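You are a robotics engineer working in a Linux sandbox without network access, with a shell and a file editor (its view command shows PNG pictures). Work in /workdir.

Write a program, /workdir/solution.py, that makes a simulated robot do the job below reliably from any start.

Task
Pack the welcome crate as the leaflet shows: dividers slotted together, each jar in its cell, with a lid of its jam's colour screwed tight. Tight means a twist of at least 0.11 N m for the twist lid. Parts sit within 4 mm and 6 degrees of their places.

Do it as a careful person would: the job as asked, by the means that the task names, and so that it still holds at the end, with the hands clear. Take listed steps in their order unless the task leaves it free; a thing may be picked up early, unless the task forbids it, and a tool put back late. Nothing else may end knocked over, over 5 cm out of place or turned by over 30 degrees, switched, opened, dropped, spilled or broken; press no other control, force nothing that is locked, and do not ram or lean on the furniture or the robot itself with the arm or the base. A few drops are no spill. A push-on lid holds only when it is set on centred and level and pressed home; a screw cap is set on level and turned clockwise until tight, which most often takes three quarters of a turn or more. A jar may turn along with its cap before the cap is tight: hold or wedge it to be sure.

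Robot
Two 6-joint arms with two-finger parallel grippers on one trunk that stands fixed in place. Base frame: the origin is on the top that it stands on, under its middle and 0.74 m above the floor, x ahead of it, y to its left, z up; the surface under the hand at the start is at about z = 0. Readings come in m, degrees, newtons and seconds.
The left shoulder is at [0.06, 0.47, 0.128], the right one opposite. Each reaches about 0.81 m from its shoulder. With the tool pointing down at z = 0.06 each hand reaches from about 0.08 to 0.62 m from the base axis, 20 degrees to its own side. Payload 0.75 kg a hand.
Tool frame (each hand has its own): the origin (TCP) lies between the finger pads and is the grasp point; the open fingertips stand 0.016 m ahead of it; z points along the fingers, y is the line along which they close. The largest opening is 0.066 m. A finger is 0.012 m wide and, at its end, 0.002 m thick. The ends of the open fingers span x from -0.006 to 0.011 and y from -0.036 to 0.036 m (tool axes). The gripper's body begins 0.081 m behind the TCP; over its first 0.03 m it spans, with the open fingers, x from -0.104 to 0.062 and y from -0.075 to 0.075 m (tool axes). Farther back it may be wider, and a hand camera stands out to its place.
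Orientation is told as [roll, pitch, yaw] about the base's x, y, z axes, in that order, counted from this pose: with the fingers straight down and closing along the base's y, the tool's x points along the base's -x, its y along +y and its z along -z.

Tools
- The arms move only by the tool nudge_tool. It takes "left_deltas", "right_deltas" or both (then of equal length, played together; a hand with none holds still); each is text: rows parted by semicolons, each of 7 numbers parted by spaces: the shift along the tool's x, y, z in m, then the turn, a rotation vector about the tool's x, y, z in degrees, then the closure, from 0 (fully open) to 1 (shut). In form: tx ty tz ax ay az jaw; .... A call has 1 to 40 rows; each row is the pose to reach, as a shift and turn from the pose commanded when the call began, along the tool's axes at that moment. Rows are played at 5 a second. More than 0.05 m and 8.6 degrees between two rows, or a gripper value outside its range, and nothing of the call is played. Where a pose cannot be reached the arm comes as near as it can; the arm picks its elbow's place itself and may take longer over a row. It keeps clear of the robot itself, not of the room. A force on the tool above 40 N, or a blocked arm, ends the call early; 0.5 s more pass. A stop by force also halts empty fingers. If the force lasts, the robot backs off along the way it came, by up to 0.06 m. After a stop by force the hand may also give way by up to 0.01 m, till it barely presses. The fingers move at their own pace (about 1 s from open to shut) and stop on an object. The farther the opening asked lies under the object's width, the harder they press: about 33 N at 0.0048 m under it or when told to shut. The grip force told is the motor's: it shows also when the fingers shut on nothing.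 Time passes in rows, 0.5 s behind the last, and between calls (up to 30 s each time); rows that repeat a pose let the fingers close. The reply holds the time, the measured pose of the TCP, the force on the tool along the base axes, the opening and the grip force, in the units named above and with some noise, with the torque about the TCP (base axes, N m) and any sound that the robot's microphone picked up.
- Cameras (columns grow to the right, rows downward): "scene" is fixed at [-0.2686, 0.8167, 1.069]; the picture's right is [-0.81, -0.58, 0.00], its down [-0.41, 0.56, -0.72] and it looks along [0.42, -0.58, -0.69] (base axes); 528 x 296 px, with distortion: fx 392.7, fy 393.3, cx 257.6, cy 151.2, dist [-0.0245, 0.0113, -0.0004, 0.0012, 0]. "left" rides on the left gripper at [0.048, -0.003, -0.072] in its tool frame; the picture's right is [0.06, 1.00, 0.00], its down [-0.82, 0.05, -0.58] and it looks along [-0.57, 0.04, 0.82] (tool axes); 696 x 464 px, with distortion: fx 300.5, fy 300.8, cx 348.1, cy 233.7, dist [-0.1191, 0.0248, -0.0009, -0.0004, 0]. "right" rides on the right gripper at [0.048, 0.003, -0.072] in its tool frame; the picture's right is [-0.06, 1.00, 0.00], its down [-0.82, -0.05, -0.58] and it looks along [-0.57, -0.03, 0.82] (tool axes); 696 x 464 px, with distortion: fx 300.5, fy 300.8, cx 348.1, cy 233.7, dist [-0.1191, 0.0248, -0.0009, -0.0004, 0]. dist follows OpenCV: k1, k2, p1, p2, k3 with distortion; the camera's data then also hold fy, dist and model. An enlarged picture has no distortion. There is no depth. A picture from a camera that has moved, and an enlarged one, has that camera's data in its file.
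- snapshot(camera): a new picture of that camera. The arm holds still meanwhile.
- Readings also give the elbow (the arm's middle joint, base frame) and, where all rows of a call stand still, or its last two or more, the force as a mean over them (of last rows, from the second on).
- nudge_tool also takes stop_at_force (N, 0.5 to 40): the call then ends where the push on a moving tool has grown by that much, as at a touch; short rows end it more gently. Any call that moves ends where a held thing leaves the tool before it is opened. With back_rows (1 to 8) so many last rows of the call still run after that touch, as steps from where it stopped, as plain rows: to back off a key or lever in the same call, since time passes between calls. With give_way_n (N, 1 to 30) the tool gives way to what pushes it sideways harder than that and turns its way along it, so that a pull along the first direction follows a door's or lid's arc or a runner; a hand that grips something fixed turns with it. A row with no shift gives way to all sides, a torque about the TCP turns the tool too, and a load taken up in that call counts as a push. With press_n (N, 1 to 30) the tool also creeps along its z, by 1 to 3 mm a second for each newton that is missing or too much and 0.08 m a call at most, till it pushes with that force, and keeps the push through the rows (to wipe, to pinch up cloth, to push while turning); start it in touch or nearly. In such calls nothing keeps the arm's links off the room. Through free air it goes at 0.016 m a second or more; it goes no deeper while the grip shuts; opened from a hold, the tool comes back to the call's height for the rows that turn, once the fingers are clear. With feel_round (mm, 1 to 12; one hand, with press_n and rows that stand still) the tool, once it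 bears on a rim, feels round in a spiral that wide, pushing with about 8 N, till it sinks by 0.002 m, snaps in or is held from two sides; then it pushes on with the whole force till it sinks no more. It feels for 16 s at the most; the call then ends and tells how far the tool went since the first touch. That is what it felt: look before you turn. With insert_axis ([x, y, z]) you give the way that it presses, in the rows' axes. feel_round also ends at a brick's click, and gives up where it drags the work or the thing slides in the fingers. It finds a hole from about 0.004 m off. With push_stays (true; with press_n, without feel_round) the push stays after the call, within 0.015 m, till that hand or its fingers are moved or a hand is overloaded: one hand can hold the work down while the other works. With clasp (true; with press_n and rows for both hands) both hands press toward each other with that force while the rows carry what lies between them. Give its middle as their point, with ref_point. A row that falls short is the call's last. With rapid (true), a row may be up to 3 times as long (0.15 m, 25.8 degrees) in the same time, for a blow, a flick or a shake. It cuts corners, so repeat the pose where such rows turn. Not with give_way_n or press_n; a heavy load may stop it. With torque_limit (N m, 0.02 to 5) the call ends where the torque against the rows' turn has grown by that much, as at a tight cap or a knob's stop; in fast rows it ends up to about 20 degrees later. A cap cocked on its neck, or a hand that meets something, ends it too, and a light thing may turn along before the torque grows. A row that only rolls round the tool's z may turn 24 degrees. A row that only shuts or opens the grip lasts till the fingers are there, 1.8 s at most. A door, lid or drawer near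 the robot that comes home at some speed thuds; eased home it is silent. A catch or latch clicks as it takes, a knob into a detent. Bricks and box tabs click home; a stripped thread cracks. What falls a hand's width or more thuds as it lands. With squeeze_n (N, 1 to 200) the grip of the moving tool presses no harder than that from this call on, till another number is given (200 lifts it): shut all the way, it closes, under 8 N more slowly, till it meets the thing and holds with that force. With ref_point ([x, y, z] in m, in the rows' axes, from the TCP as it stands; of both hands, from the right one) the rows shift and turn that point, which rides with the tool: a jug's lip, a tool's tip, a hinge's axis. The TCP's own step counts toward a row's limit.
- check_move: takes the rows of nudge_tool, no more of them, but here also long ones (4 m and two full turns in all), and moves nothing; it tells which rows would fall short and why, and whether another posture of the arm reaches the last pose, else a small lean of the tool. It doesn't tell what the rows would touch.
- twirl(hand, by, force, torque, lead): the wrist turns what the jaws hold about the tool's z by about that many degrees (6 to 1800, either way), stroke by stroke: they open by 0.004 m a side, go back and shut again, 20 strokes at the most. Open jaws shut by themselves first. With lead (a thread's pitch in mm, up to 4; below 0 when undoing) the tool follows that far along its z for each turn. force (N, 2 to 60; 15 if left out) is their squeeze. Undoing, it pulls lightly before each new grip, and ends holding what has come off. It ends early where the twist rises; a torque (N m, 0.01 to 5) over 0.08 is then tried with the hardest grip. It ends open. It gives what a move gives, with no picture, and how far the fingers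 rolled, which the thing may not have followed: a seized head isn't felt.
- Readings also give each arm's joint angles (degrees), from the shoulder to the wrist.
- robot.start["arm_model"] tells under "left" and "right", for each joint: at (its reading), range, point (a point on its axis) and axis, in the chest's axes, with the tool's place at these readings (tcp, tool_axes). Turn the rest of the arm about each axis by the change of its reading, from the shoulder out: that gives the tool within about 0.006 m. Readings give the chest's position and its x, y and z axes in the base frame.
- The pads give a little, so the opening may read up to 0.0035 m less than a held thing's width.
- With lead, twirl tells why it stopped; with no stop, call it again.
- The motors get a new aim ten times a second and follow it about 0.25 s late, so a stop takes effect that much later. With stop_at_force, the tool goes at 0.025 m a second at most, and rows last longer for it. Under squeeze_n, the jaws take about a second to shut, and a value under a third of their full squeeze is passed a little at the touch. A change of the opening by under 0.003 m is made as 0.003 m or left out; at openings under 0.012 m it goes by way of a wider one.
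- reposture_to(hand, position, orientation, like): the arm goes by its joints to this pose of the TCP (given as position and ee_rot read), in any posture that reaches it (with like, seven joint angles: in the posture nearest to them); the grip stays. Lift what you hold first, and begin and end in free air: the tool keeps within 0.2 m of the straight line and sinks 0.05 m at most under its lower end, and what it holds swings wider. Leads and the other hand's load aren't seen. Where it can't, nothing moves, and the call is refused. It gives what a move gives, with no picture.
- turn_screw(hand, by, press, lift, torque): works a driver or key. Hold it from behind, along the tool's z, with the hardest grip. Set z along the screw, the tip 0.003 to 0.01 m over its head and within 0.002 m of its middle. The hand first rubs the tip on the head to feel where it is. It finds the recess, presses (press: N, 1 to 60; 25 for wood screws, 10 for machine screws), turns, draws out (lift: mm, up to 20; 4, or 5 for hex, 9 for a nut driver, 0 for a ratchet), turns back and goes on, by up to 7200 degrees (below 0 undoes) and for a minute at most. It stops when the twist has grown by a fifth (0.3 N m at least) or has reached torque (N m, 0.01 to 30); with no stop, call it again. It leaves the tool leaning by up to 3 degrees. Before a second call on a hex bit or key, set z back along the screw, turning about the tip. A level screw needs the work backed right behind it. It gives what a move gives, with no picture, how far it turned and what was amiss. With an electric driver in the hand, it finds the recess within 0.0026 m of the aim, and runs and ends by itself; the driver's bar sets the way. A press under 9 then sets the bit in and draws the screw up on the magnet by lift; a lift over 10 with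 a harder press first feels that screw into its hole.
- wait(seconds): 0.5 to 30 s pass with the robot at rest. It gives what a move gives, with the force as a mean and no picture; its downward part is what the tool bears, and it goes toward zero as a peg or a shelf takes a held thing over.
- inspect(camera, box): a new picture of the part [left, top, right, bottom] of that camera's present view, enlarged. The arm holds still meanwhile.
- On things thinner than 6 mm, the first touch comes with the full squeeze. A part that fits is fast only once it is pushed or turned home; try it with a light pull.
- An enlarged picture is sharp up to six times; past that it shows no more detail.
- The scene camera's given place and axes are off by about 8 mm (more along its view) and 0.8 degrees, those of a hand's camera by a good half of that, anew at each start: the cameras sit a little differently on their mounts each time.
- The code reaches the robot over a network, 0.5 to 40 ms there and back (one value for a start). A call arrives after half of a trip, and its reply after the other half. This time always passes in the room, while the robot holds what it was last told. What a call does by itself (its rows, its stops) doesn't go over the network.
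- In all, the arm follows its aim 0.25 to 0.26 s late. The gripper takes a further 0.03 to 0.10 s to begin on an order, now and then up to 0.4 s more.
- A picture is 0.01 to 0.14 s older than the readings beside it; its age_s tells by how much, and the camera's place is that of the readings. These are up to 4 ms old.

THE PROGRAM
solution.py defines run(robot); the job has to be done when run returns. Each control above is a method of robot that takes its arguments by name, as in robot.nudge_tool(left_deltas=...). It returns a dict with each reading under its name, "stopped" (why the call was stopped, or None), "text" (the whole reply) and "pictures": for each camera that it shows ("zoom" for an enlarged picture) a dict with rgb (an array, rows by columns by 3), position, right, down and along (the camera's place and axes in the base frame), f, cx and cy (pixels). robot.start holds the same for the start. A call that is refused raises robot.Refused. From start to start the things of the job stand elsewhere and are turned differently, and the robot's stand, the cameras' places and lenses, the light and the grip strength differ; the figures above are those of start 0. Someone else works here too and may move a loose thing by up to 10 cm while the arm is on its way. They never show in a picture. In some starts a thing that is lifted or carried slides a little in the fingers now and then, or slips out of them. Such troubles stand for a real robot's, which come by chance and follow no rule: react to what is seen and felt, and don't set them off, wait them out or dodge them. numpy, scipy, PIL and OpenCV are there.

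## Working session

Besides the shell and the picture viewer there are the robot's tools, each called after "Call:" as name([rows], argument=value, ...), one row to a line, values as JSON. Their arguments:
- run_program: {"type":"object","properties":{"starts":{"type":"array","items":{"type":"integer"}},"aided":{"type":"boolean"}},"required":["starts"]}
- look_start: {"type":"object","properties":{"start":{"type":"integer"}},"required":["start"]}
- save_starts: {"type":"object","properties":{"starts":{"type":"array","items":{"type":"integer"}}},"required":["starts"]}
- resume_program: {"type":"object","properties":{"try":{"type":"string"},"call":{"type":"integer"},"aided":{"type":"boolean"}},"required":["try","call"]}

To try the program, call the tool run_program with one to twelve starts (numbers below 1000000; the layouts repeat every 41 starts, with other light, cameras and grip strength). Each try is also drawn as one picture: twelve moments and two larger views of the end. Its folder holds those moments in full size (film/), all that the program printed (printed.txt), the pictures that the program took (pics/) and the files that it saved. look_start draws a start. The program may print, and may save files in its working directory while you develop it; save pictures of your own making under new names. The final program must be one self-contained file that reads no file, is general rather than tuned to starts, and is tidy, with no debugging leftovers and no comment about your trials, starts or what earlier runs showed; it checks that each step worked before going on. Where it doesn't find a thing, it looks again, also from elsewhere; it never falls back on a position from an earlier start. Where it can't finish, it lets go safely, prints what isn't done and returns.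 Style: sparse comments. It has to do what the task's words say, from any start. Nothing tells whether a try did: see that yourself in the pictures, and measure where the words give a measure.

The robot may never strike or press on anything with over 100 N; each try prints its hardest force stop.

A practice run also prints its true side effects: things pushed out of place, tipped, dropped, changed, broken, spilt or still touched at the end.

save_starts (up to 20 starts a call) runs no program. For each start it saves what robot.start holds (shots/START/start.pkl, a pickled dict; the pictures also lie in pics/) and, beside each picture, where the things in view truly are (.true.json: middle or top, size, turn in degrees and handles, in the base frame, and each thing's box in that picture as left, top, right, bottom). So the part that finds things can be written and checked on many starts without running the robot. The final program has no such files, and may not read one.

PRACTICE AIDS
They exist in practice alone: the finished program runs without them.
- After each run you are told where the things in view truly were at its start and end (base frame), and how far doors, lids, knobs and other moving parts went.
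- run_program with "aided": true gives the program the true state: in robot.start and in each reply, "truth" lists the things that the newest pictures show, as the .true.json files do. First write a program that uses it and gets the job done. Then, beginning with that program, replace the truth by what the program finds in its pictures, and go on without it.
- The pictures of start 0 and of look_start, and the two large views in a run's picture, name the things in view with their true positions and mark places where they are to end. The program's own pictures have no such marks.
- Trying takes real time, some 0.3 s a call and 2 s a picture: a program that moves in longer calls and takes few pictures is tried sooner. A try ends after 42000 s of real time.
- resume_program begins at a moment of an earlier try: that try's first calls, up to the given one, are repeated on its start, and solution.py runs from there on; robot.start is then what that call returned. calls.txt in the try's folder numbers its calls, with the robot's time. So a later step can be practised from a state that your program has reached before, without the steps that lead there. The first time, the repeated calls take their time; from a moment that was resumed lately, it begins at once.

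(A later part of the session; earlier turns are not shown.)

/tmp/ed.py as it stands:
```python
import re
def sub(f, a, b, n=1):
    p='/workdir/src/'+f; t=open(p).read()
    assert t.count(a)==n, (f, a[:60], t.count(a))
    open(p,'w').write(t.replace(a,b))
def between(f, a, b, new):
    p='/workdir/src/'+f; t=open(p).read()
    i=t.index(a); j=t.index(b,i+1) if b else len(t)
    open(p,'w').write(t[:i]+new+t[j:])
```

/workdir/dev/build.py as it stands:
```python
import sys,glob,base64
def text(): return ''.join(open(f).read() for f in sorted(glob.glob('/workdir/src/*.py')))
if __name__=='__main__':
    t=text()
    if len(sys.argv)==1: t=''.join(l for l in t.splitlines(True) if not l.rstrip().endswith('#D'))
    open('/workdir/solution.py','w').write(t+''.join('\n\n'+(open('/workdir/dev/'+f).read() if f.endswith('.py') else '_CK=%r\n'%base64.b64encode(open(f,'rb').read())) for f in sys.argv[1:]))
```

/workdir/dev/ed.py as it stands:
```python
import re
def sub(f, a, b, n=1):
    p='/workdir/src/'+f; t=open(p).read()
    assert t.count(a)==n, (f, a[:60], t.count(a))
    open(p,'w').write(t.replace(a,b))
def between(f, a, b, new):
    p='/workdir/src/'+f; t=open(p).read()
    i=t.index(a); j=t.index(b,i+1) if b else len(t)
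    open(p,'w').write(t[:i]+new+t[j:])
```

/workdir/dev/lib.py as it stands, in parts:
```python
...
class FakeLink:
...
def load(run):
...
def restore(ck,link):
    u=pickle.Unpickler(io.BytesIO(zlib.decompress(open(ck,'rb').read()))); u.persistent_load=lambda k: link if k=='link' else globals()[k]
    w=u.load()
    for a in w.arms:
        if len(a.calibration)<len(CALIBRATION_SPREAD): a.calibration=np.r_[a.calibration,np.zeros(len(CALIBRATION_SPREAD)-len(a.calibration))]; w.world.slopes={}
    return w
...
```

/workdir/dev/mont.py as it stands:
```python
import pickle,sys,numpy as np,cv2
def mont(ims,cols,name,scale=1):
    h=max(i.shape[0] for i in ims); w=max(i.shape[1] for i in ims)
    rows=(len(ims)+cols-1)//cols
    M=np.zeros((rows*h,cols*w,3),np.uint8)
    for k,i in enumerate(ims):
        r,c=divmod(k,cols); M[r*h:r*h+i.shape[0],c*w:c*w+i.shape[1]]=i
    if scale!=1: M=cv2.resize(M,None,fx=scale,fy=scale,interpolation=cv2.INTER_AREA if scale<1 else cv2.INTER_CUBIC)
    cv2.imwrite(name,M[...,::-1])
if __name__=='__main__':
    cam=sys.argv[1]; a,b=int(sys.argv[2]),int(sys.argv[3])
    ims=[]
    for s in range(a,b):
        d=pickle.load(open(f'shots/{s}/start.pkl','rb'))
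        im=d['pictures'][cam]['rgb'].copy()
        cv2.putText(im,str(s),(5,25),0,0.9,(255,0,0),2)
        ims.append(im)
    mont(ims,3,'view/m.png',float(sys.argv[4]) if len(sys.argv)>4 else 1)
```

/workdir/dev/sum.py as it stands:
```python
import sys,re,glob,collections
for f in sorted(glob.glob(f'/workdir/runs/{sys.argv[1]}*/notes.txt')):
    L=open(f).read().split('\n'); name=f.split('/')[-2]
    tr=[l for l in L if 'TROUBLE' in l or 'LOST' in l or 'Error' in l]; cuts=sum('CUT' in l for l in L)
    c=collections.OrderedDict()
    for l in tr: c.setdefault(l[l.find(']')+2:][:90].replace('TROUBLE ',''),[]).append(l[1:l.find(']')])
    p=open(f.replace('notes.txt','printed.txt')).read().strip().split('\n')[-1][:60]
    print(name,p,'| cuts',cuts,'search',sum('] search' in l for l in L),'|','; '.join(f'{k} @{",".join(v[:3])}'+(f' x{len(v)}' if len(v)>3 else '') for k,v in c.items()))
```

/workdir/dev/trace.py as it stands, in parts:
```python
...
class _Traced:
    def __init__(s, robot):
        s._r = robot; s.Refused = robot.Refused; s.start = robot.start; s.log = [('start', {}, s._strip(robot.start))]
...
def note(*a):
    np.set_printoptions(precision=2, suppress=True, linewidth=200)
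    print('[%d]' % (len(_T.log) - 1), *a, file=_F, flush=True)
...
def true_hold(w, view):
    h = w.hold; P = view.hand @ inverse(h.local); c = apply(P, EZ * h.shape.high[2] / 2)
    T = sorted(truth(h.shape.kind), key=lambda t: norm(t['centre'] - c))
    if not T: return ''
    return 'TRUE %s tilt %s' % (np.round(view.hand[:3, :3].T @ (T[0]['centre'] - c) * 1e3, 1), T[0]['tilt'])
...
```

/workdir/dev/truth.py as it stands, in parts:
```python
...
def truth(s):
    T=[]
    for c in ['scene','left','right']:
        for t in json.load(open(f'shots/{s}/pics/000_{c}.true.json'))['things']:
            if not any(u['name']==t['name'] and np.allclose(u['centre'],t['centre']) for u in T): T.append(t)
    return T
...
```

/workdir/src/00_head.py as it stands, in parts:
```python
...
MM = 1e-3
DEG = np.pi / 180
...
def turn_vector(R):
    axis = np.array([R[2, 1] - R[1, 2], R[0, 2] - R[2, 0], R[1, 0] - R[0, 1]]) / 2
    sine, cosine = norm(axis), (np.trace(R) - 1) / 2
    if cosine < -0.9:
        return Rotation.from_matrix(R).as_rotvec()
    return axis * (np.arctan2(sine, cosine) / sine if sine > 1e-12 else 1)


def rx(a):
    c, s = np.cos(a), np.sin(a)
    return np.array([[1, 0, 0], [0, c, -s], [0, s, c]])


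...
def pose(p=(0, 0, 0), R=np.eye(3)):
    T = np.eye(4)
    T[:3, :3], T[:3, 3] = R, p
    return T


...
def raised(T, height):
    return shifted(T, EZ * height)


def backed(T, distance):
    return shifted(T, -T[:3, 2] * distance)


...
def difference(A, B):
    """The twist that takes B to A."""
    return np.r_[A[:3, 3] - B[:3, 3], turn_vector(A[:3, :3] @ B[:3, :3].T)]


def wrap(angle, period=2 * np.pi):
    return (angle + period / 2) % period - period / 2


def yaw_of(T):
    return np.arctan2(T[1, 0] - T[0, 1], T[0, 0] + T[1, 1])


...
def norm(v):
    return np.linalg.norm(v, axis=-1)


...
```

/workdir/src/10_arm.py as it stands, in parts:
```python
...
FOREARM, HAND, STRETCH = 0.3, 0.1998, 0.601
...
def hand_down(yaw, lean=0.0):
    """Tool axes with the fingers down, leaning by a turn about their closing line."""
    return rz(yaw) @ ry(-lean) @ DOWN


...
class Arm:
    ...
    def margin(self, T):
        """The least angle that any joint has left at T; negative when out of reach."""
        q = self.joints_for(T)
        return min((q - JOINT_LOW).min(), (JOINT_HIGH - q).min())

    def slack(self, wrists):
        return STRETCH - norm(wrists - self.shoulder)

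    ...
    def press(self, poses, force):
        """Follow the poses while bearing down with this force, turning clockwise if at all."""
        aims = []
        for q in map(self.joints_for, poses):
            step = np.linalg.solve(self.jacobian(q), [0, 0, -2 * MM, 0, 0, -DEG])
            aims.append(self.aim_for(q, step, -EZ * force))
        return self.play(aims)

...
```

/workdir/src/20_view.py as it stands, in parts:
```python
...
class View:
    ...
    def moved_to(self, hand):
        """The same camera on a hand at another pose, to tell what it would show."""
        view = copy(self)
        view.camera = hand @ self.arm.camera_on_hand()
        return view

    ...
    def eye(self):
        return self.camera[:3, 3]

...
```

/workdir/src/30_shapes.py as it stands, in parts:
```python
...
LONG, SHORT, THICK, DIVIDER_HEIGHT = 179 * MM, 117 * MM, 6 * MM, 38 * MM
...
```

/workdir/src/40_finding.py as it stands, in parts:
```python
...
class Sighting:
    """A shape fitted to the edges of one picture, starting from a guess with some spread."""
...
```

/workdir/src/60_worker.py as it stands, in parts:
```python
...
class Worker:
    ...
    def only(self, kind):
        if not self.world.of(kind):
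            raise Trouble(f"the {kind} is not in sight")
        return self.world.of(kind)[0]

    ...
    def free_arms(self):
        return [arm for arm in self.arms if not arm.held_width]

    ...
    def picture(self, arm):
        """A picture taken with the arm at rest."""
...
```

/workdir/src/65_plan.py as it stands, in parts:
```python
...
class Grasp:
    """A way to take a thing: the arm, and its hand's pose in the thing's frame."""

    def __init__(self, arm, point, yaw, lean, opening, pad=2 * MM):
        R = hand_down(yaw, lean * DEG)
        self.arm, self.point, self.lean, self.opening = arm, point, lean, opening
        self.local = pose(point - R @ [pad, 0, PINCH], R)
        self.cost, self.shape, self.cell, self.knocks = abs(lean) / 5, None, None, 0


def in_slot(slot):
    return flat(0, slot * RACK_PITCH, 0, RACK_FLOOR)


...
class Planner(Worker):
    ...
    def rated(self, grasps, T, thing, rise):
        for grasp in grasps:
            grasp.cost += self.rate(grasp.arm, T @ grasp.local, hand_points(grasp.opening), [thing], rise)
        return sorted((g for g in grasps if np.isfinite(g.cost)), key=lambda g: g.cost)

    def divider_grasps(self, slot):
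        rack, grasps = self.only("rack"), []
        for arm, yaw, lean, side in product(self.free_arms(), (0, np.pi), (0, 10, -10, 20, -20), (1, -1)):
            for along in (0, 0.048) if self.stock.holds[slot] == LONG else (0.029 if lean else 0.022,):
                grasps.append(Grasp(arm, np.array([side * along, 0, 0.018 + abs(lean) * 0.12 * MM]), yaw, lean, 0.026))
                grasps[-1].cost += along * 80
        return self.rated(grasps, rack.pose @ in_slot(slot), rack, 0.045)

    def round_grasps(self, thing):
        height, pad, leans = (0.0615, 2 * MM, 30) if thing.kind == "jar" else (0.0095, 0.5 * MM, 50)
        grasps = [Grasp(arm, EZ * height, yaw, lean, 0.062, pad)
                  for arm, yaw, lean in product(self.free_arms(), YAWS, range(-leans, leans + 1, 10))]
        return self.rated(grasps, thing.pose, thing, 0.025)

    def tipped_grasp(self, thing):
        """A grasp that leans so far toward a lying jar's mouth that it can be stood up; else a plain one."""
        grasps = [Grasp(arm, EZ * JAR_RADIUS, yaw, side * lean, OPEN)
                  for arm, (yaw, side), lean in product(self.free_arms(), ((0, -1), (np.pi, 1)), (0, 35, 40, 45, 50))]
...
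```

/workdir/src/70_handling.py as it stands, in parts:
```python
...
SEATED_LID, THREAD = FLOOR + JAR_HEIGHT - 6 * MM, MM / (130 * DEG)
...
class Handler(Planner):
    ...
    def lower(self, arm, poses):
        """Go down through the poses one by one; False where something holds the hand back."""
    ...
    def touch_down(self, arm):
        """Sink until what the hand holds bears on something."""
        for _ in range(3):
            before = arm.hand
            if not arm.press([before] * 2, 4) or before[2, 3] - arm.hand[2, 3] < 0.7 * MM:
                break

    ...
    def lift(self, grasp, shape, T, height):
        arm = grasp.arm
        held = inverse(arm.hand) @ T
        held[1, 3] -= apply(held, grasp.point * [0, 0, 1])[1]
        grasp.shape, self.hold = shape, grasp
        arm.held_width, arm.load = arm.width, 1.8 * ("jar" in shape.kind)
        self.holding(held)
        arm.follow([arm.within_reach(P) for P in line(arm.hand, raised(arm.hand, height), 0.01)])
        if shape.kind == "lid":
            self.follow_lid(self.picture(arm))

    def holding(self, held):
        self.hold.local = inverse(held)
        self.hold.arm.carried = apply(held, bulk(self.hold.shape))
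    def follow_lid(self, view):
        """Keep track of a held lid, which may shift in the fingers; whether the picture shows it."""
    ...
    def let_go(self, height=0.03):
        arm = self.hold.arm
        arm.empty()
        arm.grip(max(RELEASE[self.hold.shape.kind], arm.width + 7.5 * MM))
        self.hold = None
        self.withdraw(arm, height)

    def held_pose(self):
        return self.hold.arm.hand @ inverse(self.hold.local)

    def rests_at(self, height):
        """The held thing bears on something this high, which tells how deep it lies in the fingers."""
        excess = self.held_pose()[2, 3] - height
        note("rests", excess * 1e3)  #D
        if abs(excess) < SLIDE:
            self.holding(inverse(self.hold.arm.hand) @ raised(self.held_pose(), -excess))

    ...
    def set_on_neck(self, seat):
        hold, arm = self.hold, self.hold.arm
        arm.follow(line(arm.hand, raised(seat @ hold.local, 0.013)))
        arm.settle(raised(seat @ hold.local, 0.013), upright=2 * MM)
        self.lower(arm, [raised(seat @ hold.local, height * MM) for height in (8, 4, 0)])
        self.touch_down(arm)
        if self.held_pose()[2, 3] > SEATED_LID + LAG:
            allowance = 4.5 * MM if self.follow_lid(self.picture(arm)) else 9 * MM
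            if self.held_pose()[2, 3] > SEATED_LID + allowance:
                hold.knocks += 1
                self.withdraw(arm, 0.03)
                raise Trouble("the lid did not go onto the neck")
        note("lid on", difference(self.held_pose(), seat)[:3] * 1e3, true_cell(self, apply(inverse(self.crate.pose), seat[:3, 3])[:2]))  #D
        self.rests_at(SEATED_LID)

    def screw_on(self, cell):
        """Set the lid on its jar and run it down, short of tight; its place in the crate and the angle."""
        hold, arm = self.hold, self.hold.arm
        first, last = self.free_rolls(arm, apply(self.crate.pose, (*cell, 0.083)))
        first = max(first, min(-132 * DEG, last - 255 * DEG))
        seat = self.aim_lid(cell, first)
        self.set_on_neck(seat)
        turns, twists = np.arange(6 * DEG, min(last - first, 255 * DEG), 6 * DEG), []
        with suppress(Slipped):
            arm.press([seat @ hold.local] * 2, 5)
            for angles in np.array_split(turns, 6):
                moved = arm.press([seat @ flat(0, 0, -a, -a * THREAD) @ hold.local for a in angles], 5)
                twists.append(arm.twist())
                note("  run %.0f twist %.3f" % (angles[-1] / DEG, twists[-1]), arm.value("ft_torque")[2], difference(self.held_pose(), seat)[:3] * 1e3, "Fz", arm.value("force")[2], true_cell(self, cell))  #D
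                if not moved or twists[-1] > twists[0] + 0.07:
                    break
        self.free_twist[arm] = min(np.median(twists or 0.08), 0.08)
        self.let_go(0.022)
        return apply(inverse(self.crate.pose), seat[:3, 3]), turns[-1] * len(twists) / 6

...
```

```bash
cd /workdir; python dev/sum.py 032 | cut -c1-250; ls runs/032_start30; head -20 runs/032_start30/notes.txt | cut -c1-200; grep -h CUT runs/032*/notes.txt | cut -c1-200
```

```text
032_start0 The crate is packed. | cuts 0 search 4 | 
032_start25 The crate is packed. | cuts 1 search 0 | 
032_start27 The crate is packed. | cuts 1 search 1 | gooseberry jar it slipped out of the fingers @334
032_start28 The crate is packed. | cuts 0 search 0 | 
032_start3 The crate is packed. | cuts 0 search 1 | LOST lid gooseberry [ 0.25 -0.33  0.  ] @594; gooseberry lid the gooseberry lid does not show where it was @594
032_start30 Not done: long divider, short divider, short divider, damson | cuts 0 search 6 | long divider no hand can bring the divider to the crate @76,76,76 x10
032_start31 The crate is packed. | cuts 0 search 0 | 
032_start33 The crate is packed. | cuts 0 search 6 | 
032_start34 The crate is packed. | cuts 0 search 7 | short divider the fingers missed the divider @174
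032_start35 The crate is packed. | cuts 0 search 0 | 
032_start39 The crate is packed. | cuts 0 search 1 | LOST jar damson [0.49 0.18 0.  ] @224; damson jar the damson jar does not show where it was @224
032_start9 The crate is packed. | cuts 2 search 10 | damson lid the right arm cannot get the lid to its place @580
calls.txt
ck45.ck
ck76.ck
film
film.png
log.pkl
notes.txt
pics
printed.txt
solution.py
[45] leaflet 0.89286906 [0.64 0.15] [array([ 0.11, -0.18]), array([-0.36, -0.07])]
[45] ===== long divider t 71.2
[50] search left [0.31 0.72 0.25] 9.024247613570656
[55] search right [ 0.31 -0.72  0.25] 6.46910935761985
[60] search left [0.4  0.81 0.25] 4.212006101612966
[66] search right [ 0.4  -0.81  0.25] 2.4944346691029047
[71] search left [0.31 0.72 0.25] 2.1930485691798225
[76] search right [ 0.4  -0.13  0.25] 2.003560005332074
[76] stage [ 0.34 -0.05  0.  ] -178.45939899983117 [10.87] None
[76] TROUBLE long divider no hand can bring the divider to the crate
[76] ===== long divider t 169.3
[76] TROUBLE long divider no hand can bring the divider to the crate
[76] ===== long divider t 169.3
[76] TROUBLE long divider no hand can bring the divider to the crate
[76] ===== long divider t 169.3
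[76] TROUBLE long divider no hand can bring the divider to the crate
[76] ===== long divider t 169.3
[76] TROUBLE long divider no hand can bring the divider to the crate
[76] ===== long divider t 169.3
[76] TROUBLE long divider no hand can bring the divider to the crate
[550] CUT ['stopped in row 3 (right hand): the force on the tool passed its limit at 40 N (the readings are from after the stop); the commanded pose is now the measured one'] [331.04  20.28  91.94]
[334] CUT ['stopped in row 4 (left hand): the held thing left the tool; the commanded pose is now the measured one'] [553.66 357.89 164.98]
[642] CUT ['stopped in row 5 (left hand): the held thing left the tool; the commanded pose is now the measured one'] [367.87  43.41  96.49]
[667] CUT ['stopped in row 3 (left hand): the force on the tool passed its limit at 40 N (the readings are from after the stop); the commanded pose is now the measured one'] [367.7   40.81  93.45]
```

View /workdir/runs/032_start30/film.png

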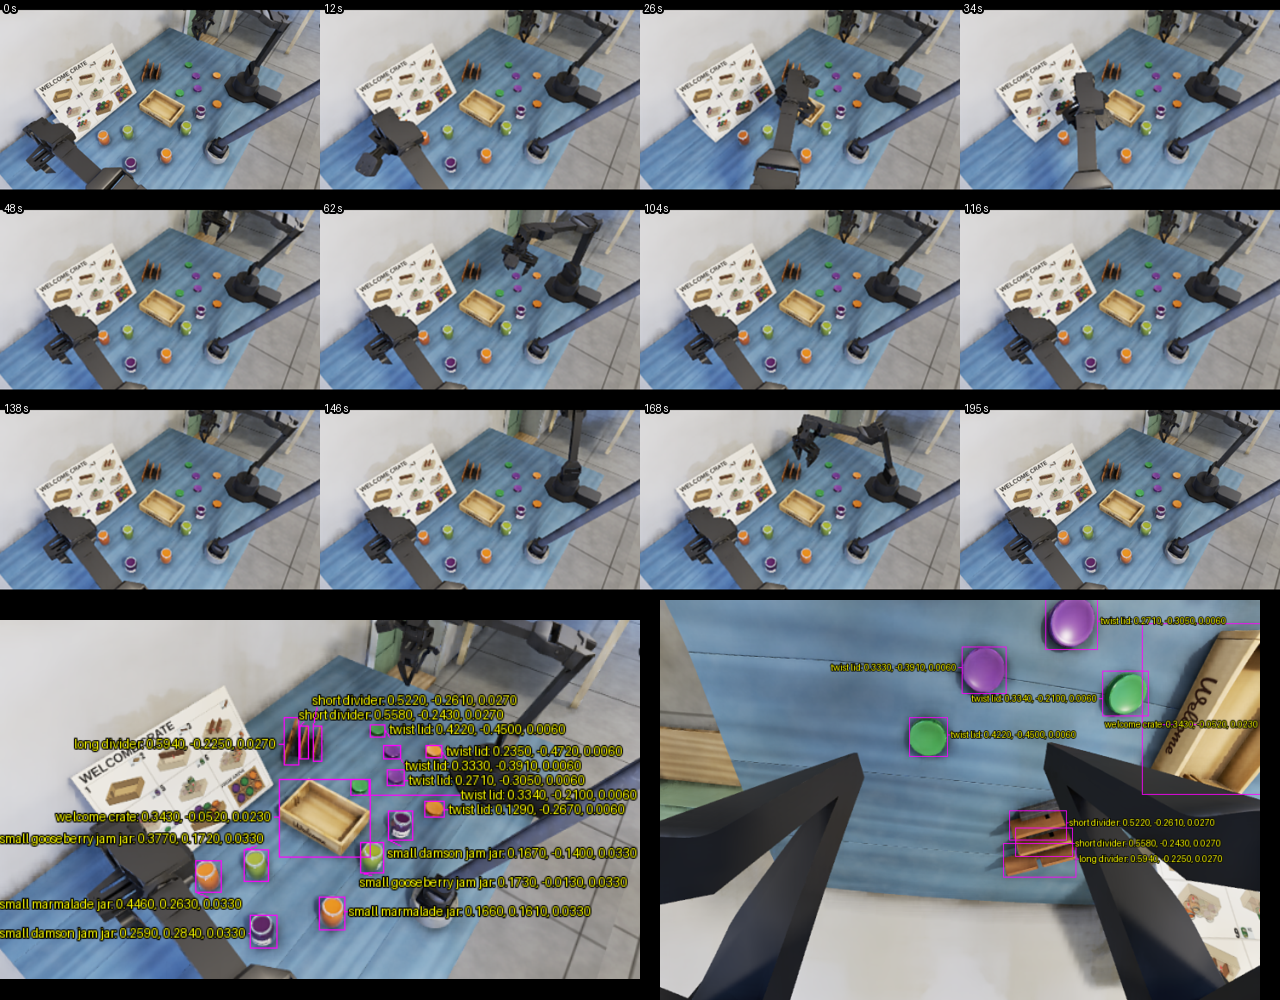

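```bash
cd /workdir/dev && cat truth.py | head -20; cat > u2.py <<'E'
from lib import *
from truth import truth
o=[]
for s in range(40):
    T=truth(s); T=T if isinstance(T,list) else list(T.values())
    for t in T:
        if 'long' in t['name']:
            d=np.array(t['centre'][:2])-[.06,-.47]; o.append((round(norm(d),3),s,round(wrap(t['yaw']*DEG-np.arctan2(d[1],d[0])-np.pi/2,np.pi)/DEG)))
print(sorted(o)[-10:])
log=load('032_start30'); L=FakeLink(log[0][2]); L.last=log[-1][2]; w=restore('/workdir/runs/032_start30/ck76.ck',L)
rack=w.only('rack'); print(rack.place,yaw_of(rack.pose)/DEG,(rack.pose@in_slot(1))[:3,3],w.arms[1].shoulder)
for yaw,lean,al in product((0,np.pi),(0,10,-10),(0,.048,-.048)):
    g=Grasp(w.arms[1],np.array([al,0,.018]),yaw,lean,.026); T=rack.pose@in_slot(1)@g.local
    print(round(yaw),lean,al,[round(g.arm.margin(raised(T,h))/DEG,1) for h in (0,.012,.045)],g.arm.slack(backed(T,HAND)[:3,3])*1e3)
E
python u2.py
```

```text
import json,pickle,numpy as np
def truth(s):
    T=[]
    for c in ['scene','left','right']:
        for t in json.load(open(f'shots/{s}/pics/000_{c}.true.json'))['things']:
            if not any(u['name']==t['name'] and np.allclose(u['centre'],t['centre']) for u in T): T.append(t)
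    return T
if __name__=='__main__':
    for s in range(40):
        T=truth(s); d=pickle.load(open(f'shots/{s}/start.pkl','rb'))
        print(s,len(T),'L',d['left_position'],'R',d['right_position'],'sh',d['arm_model']['left']['point'][0],d['arm_model']['right']['point'][0],d['chest position'],np.round(d['pictures']['scene']['position'],2))
        for t in T:
            if 'crate' in t['name'] or 'long' in t['name']: print('    ',t['name'],t['centre'],t['size'],t['yaw'],end='')
        print()
        print('     jars',[(t['name'].split()[1][:3],*t['centre'][:2]) for t in T if 'jar' in t['name']])
        print('     lids',[tuple(t['centre'][:2]) for t in T if 'lid' in t['name']])
        print('     other',set((t['name'],tuple(t['size'])) for t in T)-set((t['name'],tuple(t['size'])) for t in truth(0)))Traceback (most recent call last):
  File "/workdir/dev/u2.py", line 5, in <module>
    T=truth(s); T=T if isinstance(T,list) else list(T.values())
  File "/workdir/dev/truth.py", line 5, in truth
    for t in json.load(open(f'shots/{s}/pics/000_{c}.true.json'))['things']:
                       ~~~~^^^^^^^^^^^^^^^^^^^^^^^^^^^^^^^^^^^^^
FileNotFoundError: [Errno 2] No such file or directory: 'shots/0/pics/000_scene.true.json'
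```

```bash
cd /workdir && python dev/u2.py
```

```text
[(np.float64(0.517), 35, -23), (np.float64(0.526), 33, -29), (np.float64(0.535), 32, 4), (np.float64(0.537), 29, -28), (np.float64(0.542), 12, 17), (np.float64(0.559), 38, -52), (np.float64(0.563), 20, -43), (np.float64(0.571), 34, -26), (np.float64(0.588), 30, 2), (np.float64(0.613), 24, -27)]
[ 0.56 -0.24  0.  ] -62.85515063560135 [ 0.59 -0.22  0.01] [ 0.06 -0.47  0.13]
0 0 0 [np.float64(5.3), np.float64(2.3), np.float64(-12.8)] 2.400783506835369
0 0 0.048 [np.float64(-0.8), np.float64(-6.2), np.float64(-12.8)] -1.6987905339919118
0 0 -0.048 [np.float64(5.7), np.float64(2.8), np.float64(-12.8)] 2.665468269359872
0 10 0 [np.float64(6.6), np.float64(3.9), np.float64(-12.8)] 3.4678958947412797
0 10 0.048 [np.float64(5.1), np.float64(2.2), np.float64(-12.8)] 2.3049566072255168
0 10 -0.048 [np.float64(3.5), np.float64(0.1), np.float64(-12.8)] 0.7821429765360044
0 -10 0 [np.float64(2.3), np.float64(-1.3), np.float64(-12.8)] 0.24341900594948562
0 -10 0.048 [np.float64(-12.8), np.float64(-12.8), np.float64(-12.8)] -6.750867122385817
0 -10 -0.048 [np.float64(6.5), np.float64(3.8), np.float64(-12.8)] 3.451823927718256
3 0 0 [np.float64(5.5), np.float64(2.5), np.float64(-12.8)] 2.5698694563514035
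3 0 0.048 [np.float64(0.1), np.float64(-4.7), np.float64(-12.8)] -1.2121148460851883
3 0 -0.048 [np.float64(5.6), np.float64(2.6), np.float64(-12.8)] 2.513733643300542
3 10 0 [np.float64(2.8), np.float64(-0.8), np.float64(-12.8)] 0.5274295556797481
3 10 0.048 [np.float64(-12.8), np.float64(-12.8), np.float64(-12.8)] -6.158783646586952
3 10 -0.048 [np.float64(6.5), np.float64(3.8), np.float64(-12.8)] 3.420861180031487
3 -10 0 [np.float64(6.7), np.float64(4.0), np.float64(-12.8)] 3.516004107354642
3 -10 0.048 [np.float64(5.6), np.float64(2.7), np.float64(-12.8)] 2.6689054400529377
3 -10 -0.048 [np.float64(3.1), np.float64(-0.3), np.float64(-12.8)] 0.5150693161558584
```

```bash
cd /workdir && python - <<'E'
import sys; sys.path.insert(0,'dev')
from ed import *
f='65_plan.py'
sub(f,'''    def __init__(self, arm, point, yaw, lean, opening, pad=2 * MM):
        R = hand_down(yaw, lean * DEG)
''','''    def __init__(self, arm, point, yaw, lean, opening, pad=2 * MM, cant=0):
        R = rx(cant * DEG) @ hand_down(yaw, lean * DEG)
''')
between(f,'    def divider_grasps(self, slot):','    def round_grasps(','''    def divider_grasps(self, slot):
        """The hand is canted out of the divider's plane only as far as it takes to reach it."""
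        rack = self.only("rack")
        for cants in ((0,), (2.5, -2.5), (5, -5)):
            grasps = []
            for arm, yaw, lean, cant in product(self.free_arms(), (0, np.pi), (0, 10, -10, 20, -20), cants):
                offset = 0.048 if self.stock.holds[slot] == LONG else 0.029 if lean else 0.022
                for along in [offset, -offset] + [0] * (self.stock.holds[slot] == LONG):
                    point = np.array([along, 0, 0.018 + abs(lean) * 0.12 * MM])
                    grasps.append(Grasp(arm, point, yaw, lean, 0.026, cant=cant))
                    grasps[-1].cost += abs(along) * 80
            grasps = self.rated(grasps, rack.pose @ in_slot(slot), rack, 0.045)
            if grasps:
                break
        return grasps

''')
sub('70_handling.py','''            self.follow_lid(self.picture(arm))

    def holding''','''            self.follow_lid(self.picture(arm))
        if shape.kind == "divider": v = self.picture(arm); s = Sighting(v.moved_to(np.eye(4)), shape, held, np.array([2 * MM, MM, MM, 2 * DEG, DEG, DEG]), 3 * MM); d = difference(s.pose, held); note("divider in hand", s.agrees, d[:3] * 1e3, d[3:] / DEG, turn_vector(held[:3, :3]) / DEG, true_hold(self, v))  #D

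    def holding''')
E
python dev/build.py r1.py trace.py runs/032_start30/ck76.ck
```

```text
(no output)
```

Call:
resume_program(try="032_start30", call=76, aided=true)

```text
start 30: the program ran to its end; ended at 224 s after 45 calls; force stops 0; side effects: none; picture: runs/033_start30/film.png
truly, at the start (base frame, m): welcome crate middle [0.343, -0.052, 0.023], turned -179.0 degrees; long divider middle [0.594, -0.225, 0.027], turned -63.0 degrees; short divider middle [0.558, -0.243, 0.027], turned -63.0 degrees; short divider middle [0.522, -0.261, 0.027], turned -63.0 degrees; small damson jam jar middle [0.167, -0.14, 0.033], turned -133.0 degrees; small damson jam jar middle [0.259, 0.284, 0.033], turned -160.0 degrees; small gooseberry jam jar middle [0.173, -0.013, 0.033], turned -50.0 degrees; small gooseberry jam jar middle [0.377, 0.172, 0.033], turned 21.0 degrees; small marmalade jar middle [0.446, 0.263, 0.033], turned 97.0 degrees; small marmalade jar middle [0.166, 0.161, 0.033], turned -12.0 degrees; twist lid middle [0.333, -0.391, 0.006], turned -66.0 degrees; twist lid middle [0.271, -0.305, 0.006], turned -133.0 degrees; twist lid middle [0.422, -0.45, 0.006], turned -59.0 degrees; twist lid middle [0.334, -0.21, 0.006], turned 27.0 degrees; twist lid middle [0.129, -0.267, 0.006], turned -71.0 degrees; twist lid middle [0.235, -0.472, 0.006], turned 100.0 degrees
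truly, at the end (base frame, m): welcome crate middle [0.343, -0.053, 0.023], turned -179.0 degrees; long divider middle [0.343, -0.053, 0.025], turned 1.0 degrees; small damson jam jar middle [0.167, -0.14, 0.033], turned -133.0 degrees; small damson jam jar middle [0.259, 0.284, 0.033], turned -160.0 degrees; small gooseberry jam jar middle [0.173, -0.013, 0.033], turned -50.0 degrees; small gooseberry jam jar middle [0.377, 0.172, 0.033], turned 21.0 degrees; small marmalade jar middle [0.446, 0.263, 0.033], turned 97.0 degrees; small marmalade jar middle [0.166, 0.161, 0.033], turned -12.0 degrees; twist lid middle [0.333, -0.391, 0.006], turned -66.0 degrees; twist lid middle [0.271, -0.305, 0.006], turned -133.0 degrees; twist lid middle [0.422, -0.45, 0.006], turned -59.0 degrees; twist lid middle [0.334, -0.21, 0.006], turned 27.0 degrees; twist lid middle [0.129, -0.267, 0.006], turned -71.0 degrees; twist lid middle [0.235, -0.472, 0.006], turned 100.0 degrees; divider stand middle [0.558, -0.243, 0.01], turned -63.0 degrees; welcome crate leaflet middle [0.636, 0.139, 0.133], turned -93.0 degrees
short divider
```

```bash
cd /workdir && cut -c1-170 runs/033_start30/notes.txt; awk '{i=substr($1,2,length($1)-2)+0; if (i>=562 && i<=680) print}' runs/032_start9/notes.txt | cut -c1-150 | grep -v lower; awk '{i=substr($1,2,length($1)-2)+0; if (i>=160 && i<=190) print}' runs/032_start34/notes.txt | cut -c1-150
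```

```text
[0] ===== long divider
[4] measure rack 0.80 0.65 [ 0.65  0.41 -1.21] -0.11059051237068991 doubt [0.13 0.17 0.05]
[8] measure rack 0.93 0.54 [ 1.04 -1.58 -0.62] -0.028054300047037822 doubt [0.18 0.44 0.04]
[9]   lower [-0.37 -1.59  1.01] Fz 6.1
[10]   lower [ 0.16 -1.3   0.1 ] Fz 6.1
[11]   lower [ 0.28 -1.3   0.09] Fz 5.9
[15] grab divider right 0 [ 0.31 -0.01  0.2 ] width 5.4
[18] divider in hand 0.6772727272727272 [-0.63 -1.06  0.39] [ 0.01 -1.1   0.33] [  0.42 179.95   3.78] TRUE [-2.2  0.4 -0.6] tilt 2
[22] measure crate 1.00 0.27 [-0.   -0.41  0.32] 0.07701216677317377 doubt [8.   0.21 0.11]
[25] measure crate 1.00 0.57 [-0.12  0.51  0.04] 0.013589210529236466 doubt [0.08 0.15 0.06]
[29]   lower [-0.18 -0.05 -0.95] Fz 6.5
[30]   lower [-0.24 -0.4  -2.12] Fz -0.8
[31]   lower [-0.81 -0.74  0.52] Fz -3.0
[32]   lower [-0.93 -0.25  0.45] Fz -3.2
[33]   lower [-0.11 -0.   -1.37] Fz 5.8
[34]   lower [ 0.23 -0.03 -0.75] Fz 6.3
[35]   lower [-0.14 -0.05 -0.14] Fz 8.2
[36]   lower [-0.19 -0.5  -0.35] Fz 8.3
[39] measure crate 1.00 0.13 [-0.16  0.55  0.19] 0.23179588932627504 doubt [0.99 0.16 0.23]
[39] seat [2.36 0.23 1.65] F [4.9, 8.1, 14.7]
[42] ===== checking the last part
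[45] measure crate 1.00 0.87 [ 0.41  0.41 -0.24] 0.05990612479353262 doubt [0.08 0.06 0.04]
[45] divider top 0.8355263157894737 [-0.01  0.51 -0.02]
[45] TRUE der(0,0,25 y0)
[563] measure lid 0.77 1.00 [-0.9  -2.01  0.49] 1.3386039654429903e-16 doubt [0.31 0.27 2.28]
[567] measure lid 0.88 1.00 [-0.48 -0.51  0.94] 2.0090445394503832e-16 doubt [0.19 0.14 3.16]
[576] grab lid right -40 [ 0.68 -1.57 -0.4 ] width 47.8
[579] in hand 1.00 0.83 [-1.38 -0.36  2.52] [-0.27  0.59 -0.23] w 47.8 TRUE [-1.6  2.1 -1.2] tilt 0
[580] TROUBLE damson lid the right arm cannot get the lid to its place
[580] ===== damson lid t 828.3
[585] in hand 0.82 0.81 [-1.63 -0.03 -2.6 ] [-0.16  3.31 -0.12] w 47.3 TRUE [-0.8  3.8 -4.7] tilt 3
[600] measure lid 0.98 1.00 [-0.68  0.02  0.69] 1.5023434548901875e-16 doubt [0.11 0.23 2.62]
[604] measure lid 1.00 1.00 [-0.31  0.34  0.69] 3.48807660808284e-15 doubt [0.07 0.11 3.98]
[611] grab lid left 0 [ 0.45 -0.33  0.62] width 48.3
[614] in hand 0.92 0.78 [-0.07  0.02 -0.79] [ 0.45  0.13 -0.  ] w 48.3 TRUE [-0.6  3.3  0. ] tilt 0
[618] in hand 0.89 0.77 [-0.38  0.36  0.33] [ 0.56 -0.36  0.01] w 48.3 TRUE [ 0.8 -3.3  0.1] tilt 0
[618] jar in cell 1.00 1.00 [-1.07  1.27 -0.03] [0.59 0.38 0.99]
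[631] lid on [-1.72  1.18 -7.5 ] TRUE lid [ 0.  0. 33.] t0 jar y-64 rel 30
[631] rests -7.504341608540146
[633]   run 42 twist 0.164 0.15 [ 2.92  2.97 -3.97] Fz 13.1 TRUE lid [ 0.  0. 33.] t0 jar y-99 rel 44
[634]   run 84 twist 0.163 0.15 [ 2.84  1.39 -4.18] Fz 12.0 TRUE lid [ 0.  0. 33.] t0 jar y-126 rel 59
[635]   run 126 twist 0.205 0.18 [-1.69 -3.53 -4.26] Fz 12.1 TRUE lid [ 0.  0. 33.] t0 jar y-168 rel 59
[636]   run 168 twist 0.202 0.2 [-4.33 -2.95 -4.2 ] Fz 14.3 TRUE lid [ 0.  0. 33.] t0 jar y150 rel 60
[637]   run 210 twist 0.225 0.19 [-4.09 -2.34 -4.3 ] Fz 19.8 TRUE lid [ 0.  0. 33.] t0 jar y108 rel 59
[638]   run 252 twist 0.202 0.2 [-4.48  0.12 -4.31] Fz 11.5 TRUE lid [ 0.  0. 33.] t0 jar y66 rel 59
[641] ===== tightening the lid t 917.9
[642] CUT ['stopped in row 5 (left hand): the held thing left the tool; the commanded pose is now the measured one'] [367.87  43.41  96.49]
[648] top [0.41 0.72 3.2 ] Fz 28.6 w 37.0
[649]   tighten 260 twist -0.006 0.09 [1.97 2.51 2.99] Fz 22.4 12 TRUE lid [ 0. -1. 33.] t2 jar y80 rel 285
[650]   tighten 268 twist 0.023 0.09 [3.45 2.6  2.86] Fz 25.2 12 TRUE lid [-1. -1. 33.] t1 jar y79 rel 287
[651]   tighten 276 twist 0.033 0.11 [3.95 1.7  2.94] Fz 23.2 12 TRUE lid [-1. -1. 33.] t1 jar y79 rel 290
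[652]   tighten 284 twist -0.038 0.02 [3.76 1.81 2.89] Fz 25.4 12 TRUE lid [ 0.  0. 33.] t1 jar y79 rel 303
[653]   tighten 292 twist 0.026 0.06 [3.65 1.01 2.57] Fz 29.4 12 TRUE lid [ 0.  0. 33.] t1 jar y79 rel 311
[654]   tighten 300 twist -0.010 0.05 [3.36 0.21 2.66] Fz 27.9 12 TRUE lid [ 0.  0. 33.] t1 jar y79 rel 319
[655]   tighten 308 twist -0.022 0.06 [2.67 0.01 2.56] Fz 28.4 12 TRUE lid [-1.  0. 33.] t1 jar y79 rel 328
[656]   tighten 316 twist -0.018 0.06 [ 1.57 -0.09  2.68] Fz 25.1 12 TRUE lid [-1.  0. 33.] t1 jar y80 rel 338
[657]   tighten 324 twist 0.002 0.06 [ 1.18 -0.48  2.58] Fz 27.2 12 TRUE lid [-1.  1. 33.] t2 jar y80 rel 346
[658]   tighten 332 twist -0.016 0.06 [ 0.49 -1.08  2.49] Fz 25.9 12 TRUE lid [-1.  0. 33.] t2 jar y80 rel 354
[659]   tighten 340 twist -0.017 0.05 [ 0.09 -1.38  2.39] Fz 27.4 12 TRUE lid [-1.  0. 33.] t2 jar y80 rel 2
[660]   tighten 348 twist 0.011 0.05 [-0.4  -1.48  2.49] Fz 23.4 12 TRUE lid [ 0.  1. 33.] t1 jar y81 rel 11
[661]   tighten 356 twist -0.009 0.06 [-0.79 -1.97  2.2 ] Fz 23.6 12 TRUE lid [ 0.  1. 33.] t1 jar y81 rel 19
[662]   tighten 364 twist 0.002 0.06 [-1.58 -2.37  2.11] Fz 24.5 12 TRUE lid [ 0.  0. 32.] t1 jar y81 rel 27
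[663]   tighten 372 twist 0.019 0.08 [-2.57 -2.26  2.14] Fz 21.0 12 TRUE lid [ 0.  0. 32.] t1 jar y81 rel 35
[664]   tighten 380 twist 0.026 0.1 [-2.96 -2.56  2.14] Fz 28.6 12 TRUE lid [ 0.  0. 32.] t1 jar y81 rel 43
[665]   tighten 388 twist 0.022 0.1 [-3.56 -2.76  1.55] Fz 24.5 12 TRUE lid [ 0.  0. 32.] t1 jar y81 rel 52
[666]   tighten 396 twist 0.025 0.11 [-4.06 -2.66  1.35] Fz 27.8 12 TRUE lid [ 0.  0. 32.] t1 jar y81 rel 60
[667] CUT ['stopped in row 3 (left hand): the force on the tool passed its limit at 40 N (the readings are from after the stop); the commanded pose is
[677] top [-0.1   0.42  1.73] Fz 19.8 w 37.0
[678]   tighten 404 twist 0.019 0.08 [-0.4   0.12  1.44] Fz 13.6 9 TRUE lid [ 0.  0. 32.] t0 jar y81 rel 73
[679]   tighten 412 twist -0.025 0.05 [-0.8  -0.58  1.64] Fz 27.1 9 TRUE lid [ 0.  0. 32.] t0 jar y81 rel 82
[680]   tighten 420 twist -0.002 0.04 [-1.49 -0.57  1.47] Fz 19.0 9 TRUE lid [ 0.  0. 31.] t0 jar y81 rel 89
[162] measure rack 1.00 0.51 [ 0.14 -0.1  -0.25] -0.05752565966601156 doubt [0.15 0.25 0.07]
[163]   lower [-1.4  -0.98 -1.49] Fz 5.0
[164]   lower [-0.56 -1.34 -1.68] Fz 4.6
[165]   lower [-0.21 -1.   -2.38] Fz 5.7
[171] grab divider right 0 [0.71 0.22 3.19] width 23.1
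[174] TROUBLE short divider the fingers missed the divider
[174] ===== short divider t 307.3
[178] measure rack 0.95 0.80 [ 0.91 -1.93  0.07] -0.15752831226922945 doubt [0.14 0.17 0.06]
[182] measure rack 0.95 0.70 [ 0.84 -1.31  0.19] -0.2578307967521622 doubt [0.13 0.12 0.06]
[183]   lower [-0.77 -0.3  -2.27] Fz 4.9
[184]   lower [-0.12  0.15 -2.47] Fz 5.5
[185]   lower [-0.78 -0.21 -1.87] Fz 5.2
[189] grab divider right 0 [ 0.08 -0.09  0.37] width 5.1
```

```bash
cd /workdir && awk '{i=substr($1,2,length($1)-2)+0; if (i>=567 && i<=632) print}' runs/032_start9/notes.txt | cut -c1-150 | grep lower; cd dev; cat > u3.py <<'E'
from lib import *
run=sys.argv[1]; a,b=map(int,sys.argv[2:4]); name=sys.argv[4]
log=pickle.load(open(f'/workdir/runs/{run}/log.pkl','rb'))
for i in range(a,b+1):
    n,k,r=log[i]
    if name+'_position' in r: print(i,n[:6],len(k.get(name+'_deltas','').split(';')),np.array(k.get(name+'_deltas','0 0 0 0 0 0 0').split(';')[-1].split(),float)[[0,1,2,5,6]]*[1e3,1e3,1e3,1,1],np.array(r[name+'_position'])*1e3,r[name+'_force'],round(r[name+'_grip_width']*1e3,1),np.array(r[name+'_joint angles'])[[1,3]])
E
python u3.py 032_start9 619 644 left
```

```text
[568]   lower [ 0.03  0.63 -0.47] Fz 3.9
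[569]   lower [1.11 0.52 0.18] Fz 3.7
[570]   lower [-0.33  1.3   1.22] Fz 3.2
[586]   lower [-0.55 -0.47 -3.69] Fz 1.7
[587]   lower [-0.55  1.16 -2.82] Fz 4.6
[588]   lower [ 0.4  -0.37 -1.88] Fz 6.4
[605]   lower [0.9  0.74 0.62] Fz 5.3
[606]   lower [0.78 0.94 0.61] Fz 6.3
[607]   lower [0.76 0.24 0.58] Fz 5.4
[626]   lower [-1.11  1.4  -3.14] Fz 4.7
[627]   lower [1.39 0.09 0.8 ] Fz 4.2
[628]   lower [-0.63  0.46 -0.9 ] Fz 7.4
619 nudge_ 3 [ 20.22 -58.34  32.99   0.08   1.  ] [375.5  37.6  96.8] [-15.8, 19.0, -4.8] 48.3 [38.2 57.7]
620 nudge_ 2 [  1.46   2.58 -20.22   0.04   1.  ] [375.6  37.   99.4] [14.8, -19.4, 1.1] 48.3 [38.  57.5]
621 nudge_ 2 [ 0.09  1.63  1.7  -0.    1.  ] [374.3  38.5  98.1] [14.0, -18.4, 0.7] 48.3 [37.7 58.3]
622 nudge_ 2 [ 3.74 -2.34  5.64  0.04  1.  ] [373.   35.5  99.1] [-4.4, 5.8, -4.5] 48.3 [37.7 58.1]
623 nudge_ 2 [-6.61 -0.06 11.41 -0.08  1.  ] [374.3  38.5  98.8] [-12.6, 17.5, -4.4] 48.3 [37.8 58. ]
624 nudge_ 2 [ 1.54  0.73 -5.39  0.01  1.  ] [374.6  37.7  97.3] [8.9, -11.7, 3.8] 48.3 [37.8 58.2]
625 nudge_ 2 [ 2.02 -0.77 -9.79 -0.08  1.  ] [374.1  38.1  96.9] [0.6, 0.3, -5.3] 48.3 [37.8 58.3]
626 nudge_ 1 [-3.61  1.67 22.98 -0.04  1.  ] [372.8  38.7  90. ] [6.7, -9.4, 4.7] 48.3 [37.8 59.6]
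627 nudge_ 1 [ 2.02 -2.94  2.02  0.11  1.  ] [375.3  37.4  90. ] [0.0, 0.6, 4.2] 48.3 [37.8 59.6]
628 nudge_ 1 [-2.37  3.68  9.19 -0.02  1.  ] [373.3  37.8  84.3] [1.4, -1.0, 7.4] 48.3 [37.9 60.7]
629 nudge_ 2 [-3.05  0.89  7.18  0.12  1.  ] [372.7  38.4  81. ] [8.9, -13.0, 13.4] 48.0 [37.9 61.3]
630 nudge_ 2 [-0.67  0.71  3.63 -0.1   1.  ] [372.3  38.7  77.7] [1.1, -1.1, 6.8] 47.8 [37.9 61.9]
631 nudge_ 2 [-0.41  0.45  3.51 -0.1   1.  ] [372.3  38.7  77.7] [0.3, -0.9, 9.9] 47.8 [37.9 61.9]
632 nudge_ 2 [ 0.57 -1.49  2.29  0.18  1.  ] [372.9  38.7  74. ] [-11.5, 13.3, 5.8] 47.0 [38.5 61.5]
633 nudge_ 7 [ 0.53  0.34 -0.05 42.03  1.  ] [376.5  40.   73.6] [6.9, -8.4, 13.1] 47.0 [39.1 60.6]
634 nudge_ 7 [ 0.49  0.3  -0.2  42.02  1.  ] [375.9  38.5  73.4] [6.1, -6.9, 12.0] 47.0 [39.1 60.5]
635 nudge_ 7 [ 0.46  0.35 -0.03 42.    1.  ] [370.9  33.9  73.3] [4.9, -9.7, 12.1] 47.0 [39.  60.7]
636 nudge_ 7 [ 0.51  0.38  0.38 41.98  1.  ] [368.2  35.   73.4] [5.8, -11.5, 14.3] 47.0 [38.1 62.4]
637 nudge_ 7 [ 0.56  0.33  0.74 41.96  1.  ] [368.8  36.1  73.4] [8.1, -14.1, 19.8] 47.0 [37.4 63.6]
638 nudge_ 7 [ 0.52  0.27  0.85 41.97  1.  ] [369.   38.6  73.4] [-9.8, 9.0, 11.5] 47.0 [37.1 64.1]
639 nudge_ 5 [ -2.18   4.46 -21.24  -0.7    0.17] [370.1  40.7  68.5] [0.7, -1.2, -2.8] 55.0 [37.6 64.1]
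640 wait 1 [0. 0. 0. 0. 0.] [370.1  40.7  68.5] [1.0, -1.3, -2.9] 55.0 [37.6 64.1]
641 nudge_ 2 [  2.13   1.33 -32.01  -0.02   0.17] [369.6  41.2  91.1] [-2.3, 1.7, -9.7] 55.0 [36.5 61.8]
642 nudge_ 26 [   2.35    2.67    0.55 -163.52    0.44] [369.2  37.6  95.3] [-3.9, 5.2, -2.7] 37.5 [36.4 61.1]
643 nudge_ 19 [   5.35    2.06    6.17 -140.3     0.44] [374.9  39.5  94.8] [-14.0, 20.6, -3.5] 37.0 [38.  58.4]
644 nudge_ 2 [  3.28  -2.41 -20.32   0.27   0.44] [373.7  38.6  96.9] [15.9, -19.8, 0.8] 37.0 [37.4 59. ]
```

```bash
cd /workdir && python - <<'E'
import sys; sys.path.insert(0,'dev')
from ed import *
f='70_handling.py'
sub(f,'''        self.lower(arm, [raised(seat @ hold.local, height * MM) for height in (8, 4, 0)])
        self.touch_down(arm)
''','''        self.lower(arm, [raised(seat @ hold.local, height * MM) for height in (8, 4, 0)])
        arm.press([seat @ hold.local] * 2, 4)
''')
sub(f,'''        self.rests_at(SEATED_LID)
''','''        if self.held_pose()[2, 3] > SEATED_LID + 2 * MM:
            self.rests_at(SEATED_LID)
''')
sub(f,'''            arm.press([seat @ hold.local] * 2, 5)
            for angles''','''            for angles''')
sub(f,'self.let_go(0.022)','self.let_go(SEATED_LID + 0.02 - self.held_pose()[2, 3])')
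sub('65_plan.py','0.018 + abs(lean) * 0.12 * MM','0.019 + abs(lean) * 0.12 * MM')
E
grep -n "def set_on_neck" -A42 src/70_handling.py | grep -v "#D"
```

```text
311:    def set_on_neck(self, seat):
312-        hold, arm = self.hold, self.hold.arm
313-        arm.follow(line(arm.hand, raised(seat @ hold.local, 0.013)))
314-        arm.settle(raised(seat @ hold.local, 0.013), upright=2 * MM)
315-        self.lower(arm, [raised(seat @ hold.local, height * MM) for height in (8, 4, 0)])
316-        arm.press([seat @ hold.local] * 2, 4)
317-        if self.held_pose()[2, 3] > SEATED_LID + LAG:
318-            allowance = 4.5 * MM if self.follow_lid(self.picture(arm)) else 9 * MM
319-            if self.held_pose()[2, 3] > SEATED_LID + allowance:
320-                hold.knocks += 1
321-                self.withdraw(arm, 0.03)
322-                raise Trouble("the lid did not go onto the neck")
324-        if self.held_pose()[2, 3] > SEATED_LID + 2 * MM:
325-            self.rests_at(SEATED_LID)
326-
327-    def screw_on(self, cell):
328-        """Set the lid on its jar and run it down, short of tight; its place in the crate and the angle."""
329-        hold, arm = self.hold, self.hold.arm
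330-        first, last = self.free_rolls(arm, apply(self.crate.pose, (*cell, 0.083)))
331-        first = max(first, min(-132 * DEG, last - 255 * DEG))
332-        seat = self.aim_lid(cell, first)
333-        self.set_on_neck(seat)
334-        turns, twists = np.arange(6 * DEG, min(last - first, 255 * DEG), 6 * DEG), []
335-        with suppress(Slipped):
336-            for angles in np.array_split(turns, 6):
337-                moved = arm.press([seat @ flat(0, 0, -a, -a * THREAD) @ hold.local for a in angles], 5)
338-                twists.append(arm.twist())
340-                if not moved or twists[-1] > twists[0] + 0.07:
341-                    break
342-        self.free_twist[arm] = min(np.median(twists or 0.08), 0.08)
343-        self.let_go(SEATED_LID + 0.02 - self.held_pose()[2, 3])
344-        return apply(inverse(self.crate.pose), seat[:3, 3]), turns[-1] * len(twists) / 6
345-
346-    def tighten(self, arm, centre, done):
347-        """Bear on the lid with the fingertips, so that the jar stays put, and twist it tight."""
348-        point = apply(self.crate.pose, centre) * [1, 1, 0] + EZ * (TIGHT_TOP + TIP)
349-        first, last = self.free_rolls(arm, point)
350-        first, force, twists = max(first, last - 200 * DEG), 12, []
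351-        start = rolled_to(arm, point, first)
352-        for _ in range(6):
353-            arm.jaw = 1 - 0.037 / OPEN
```

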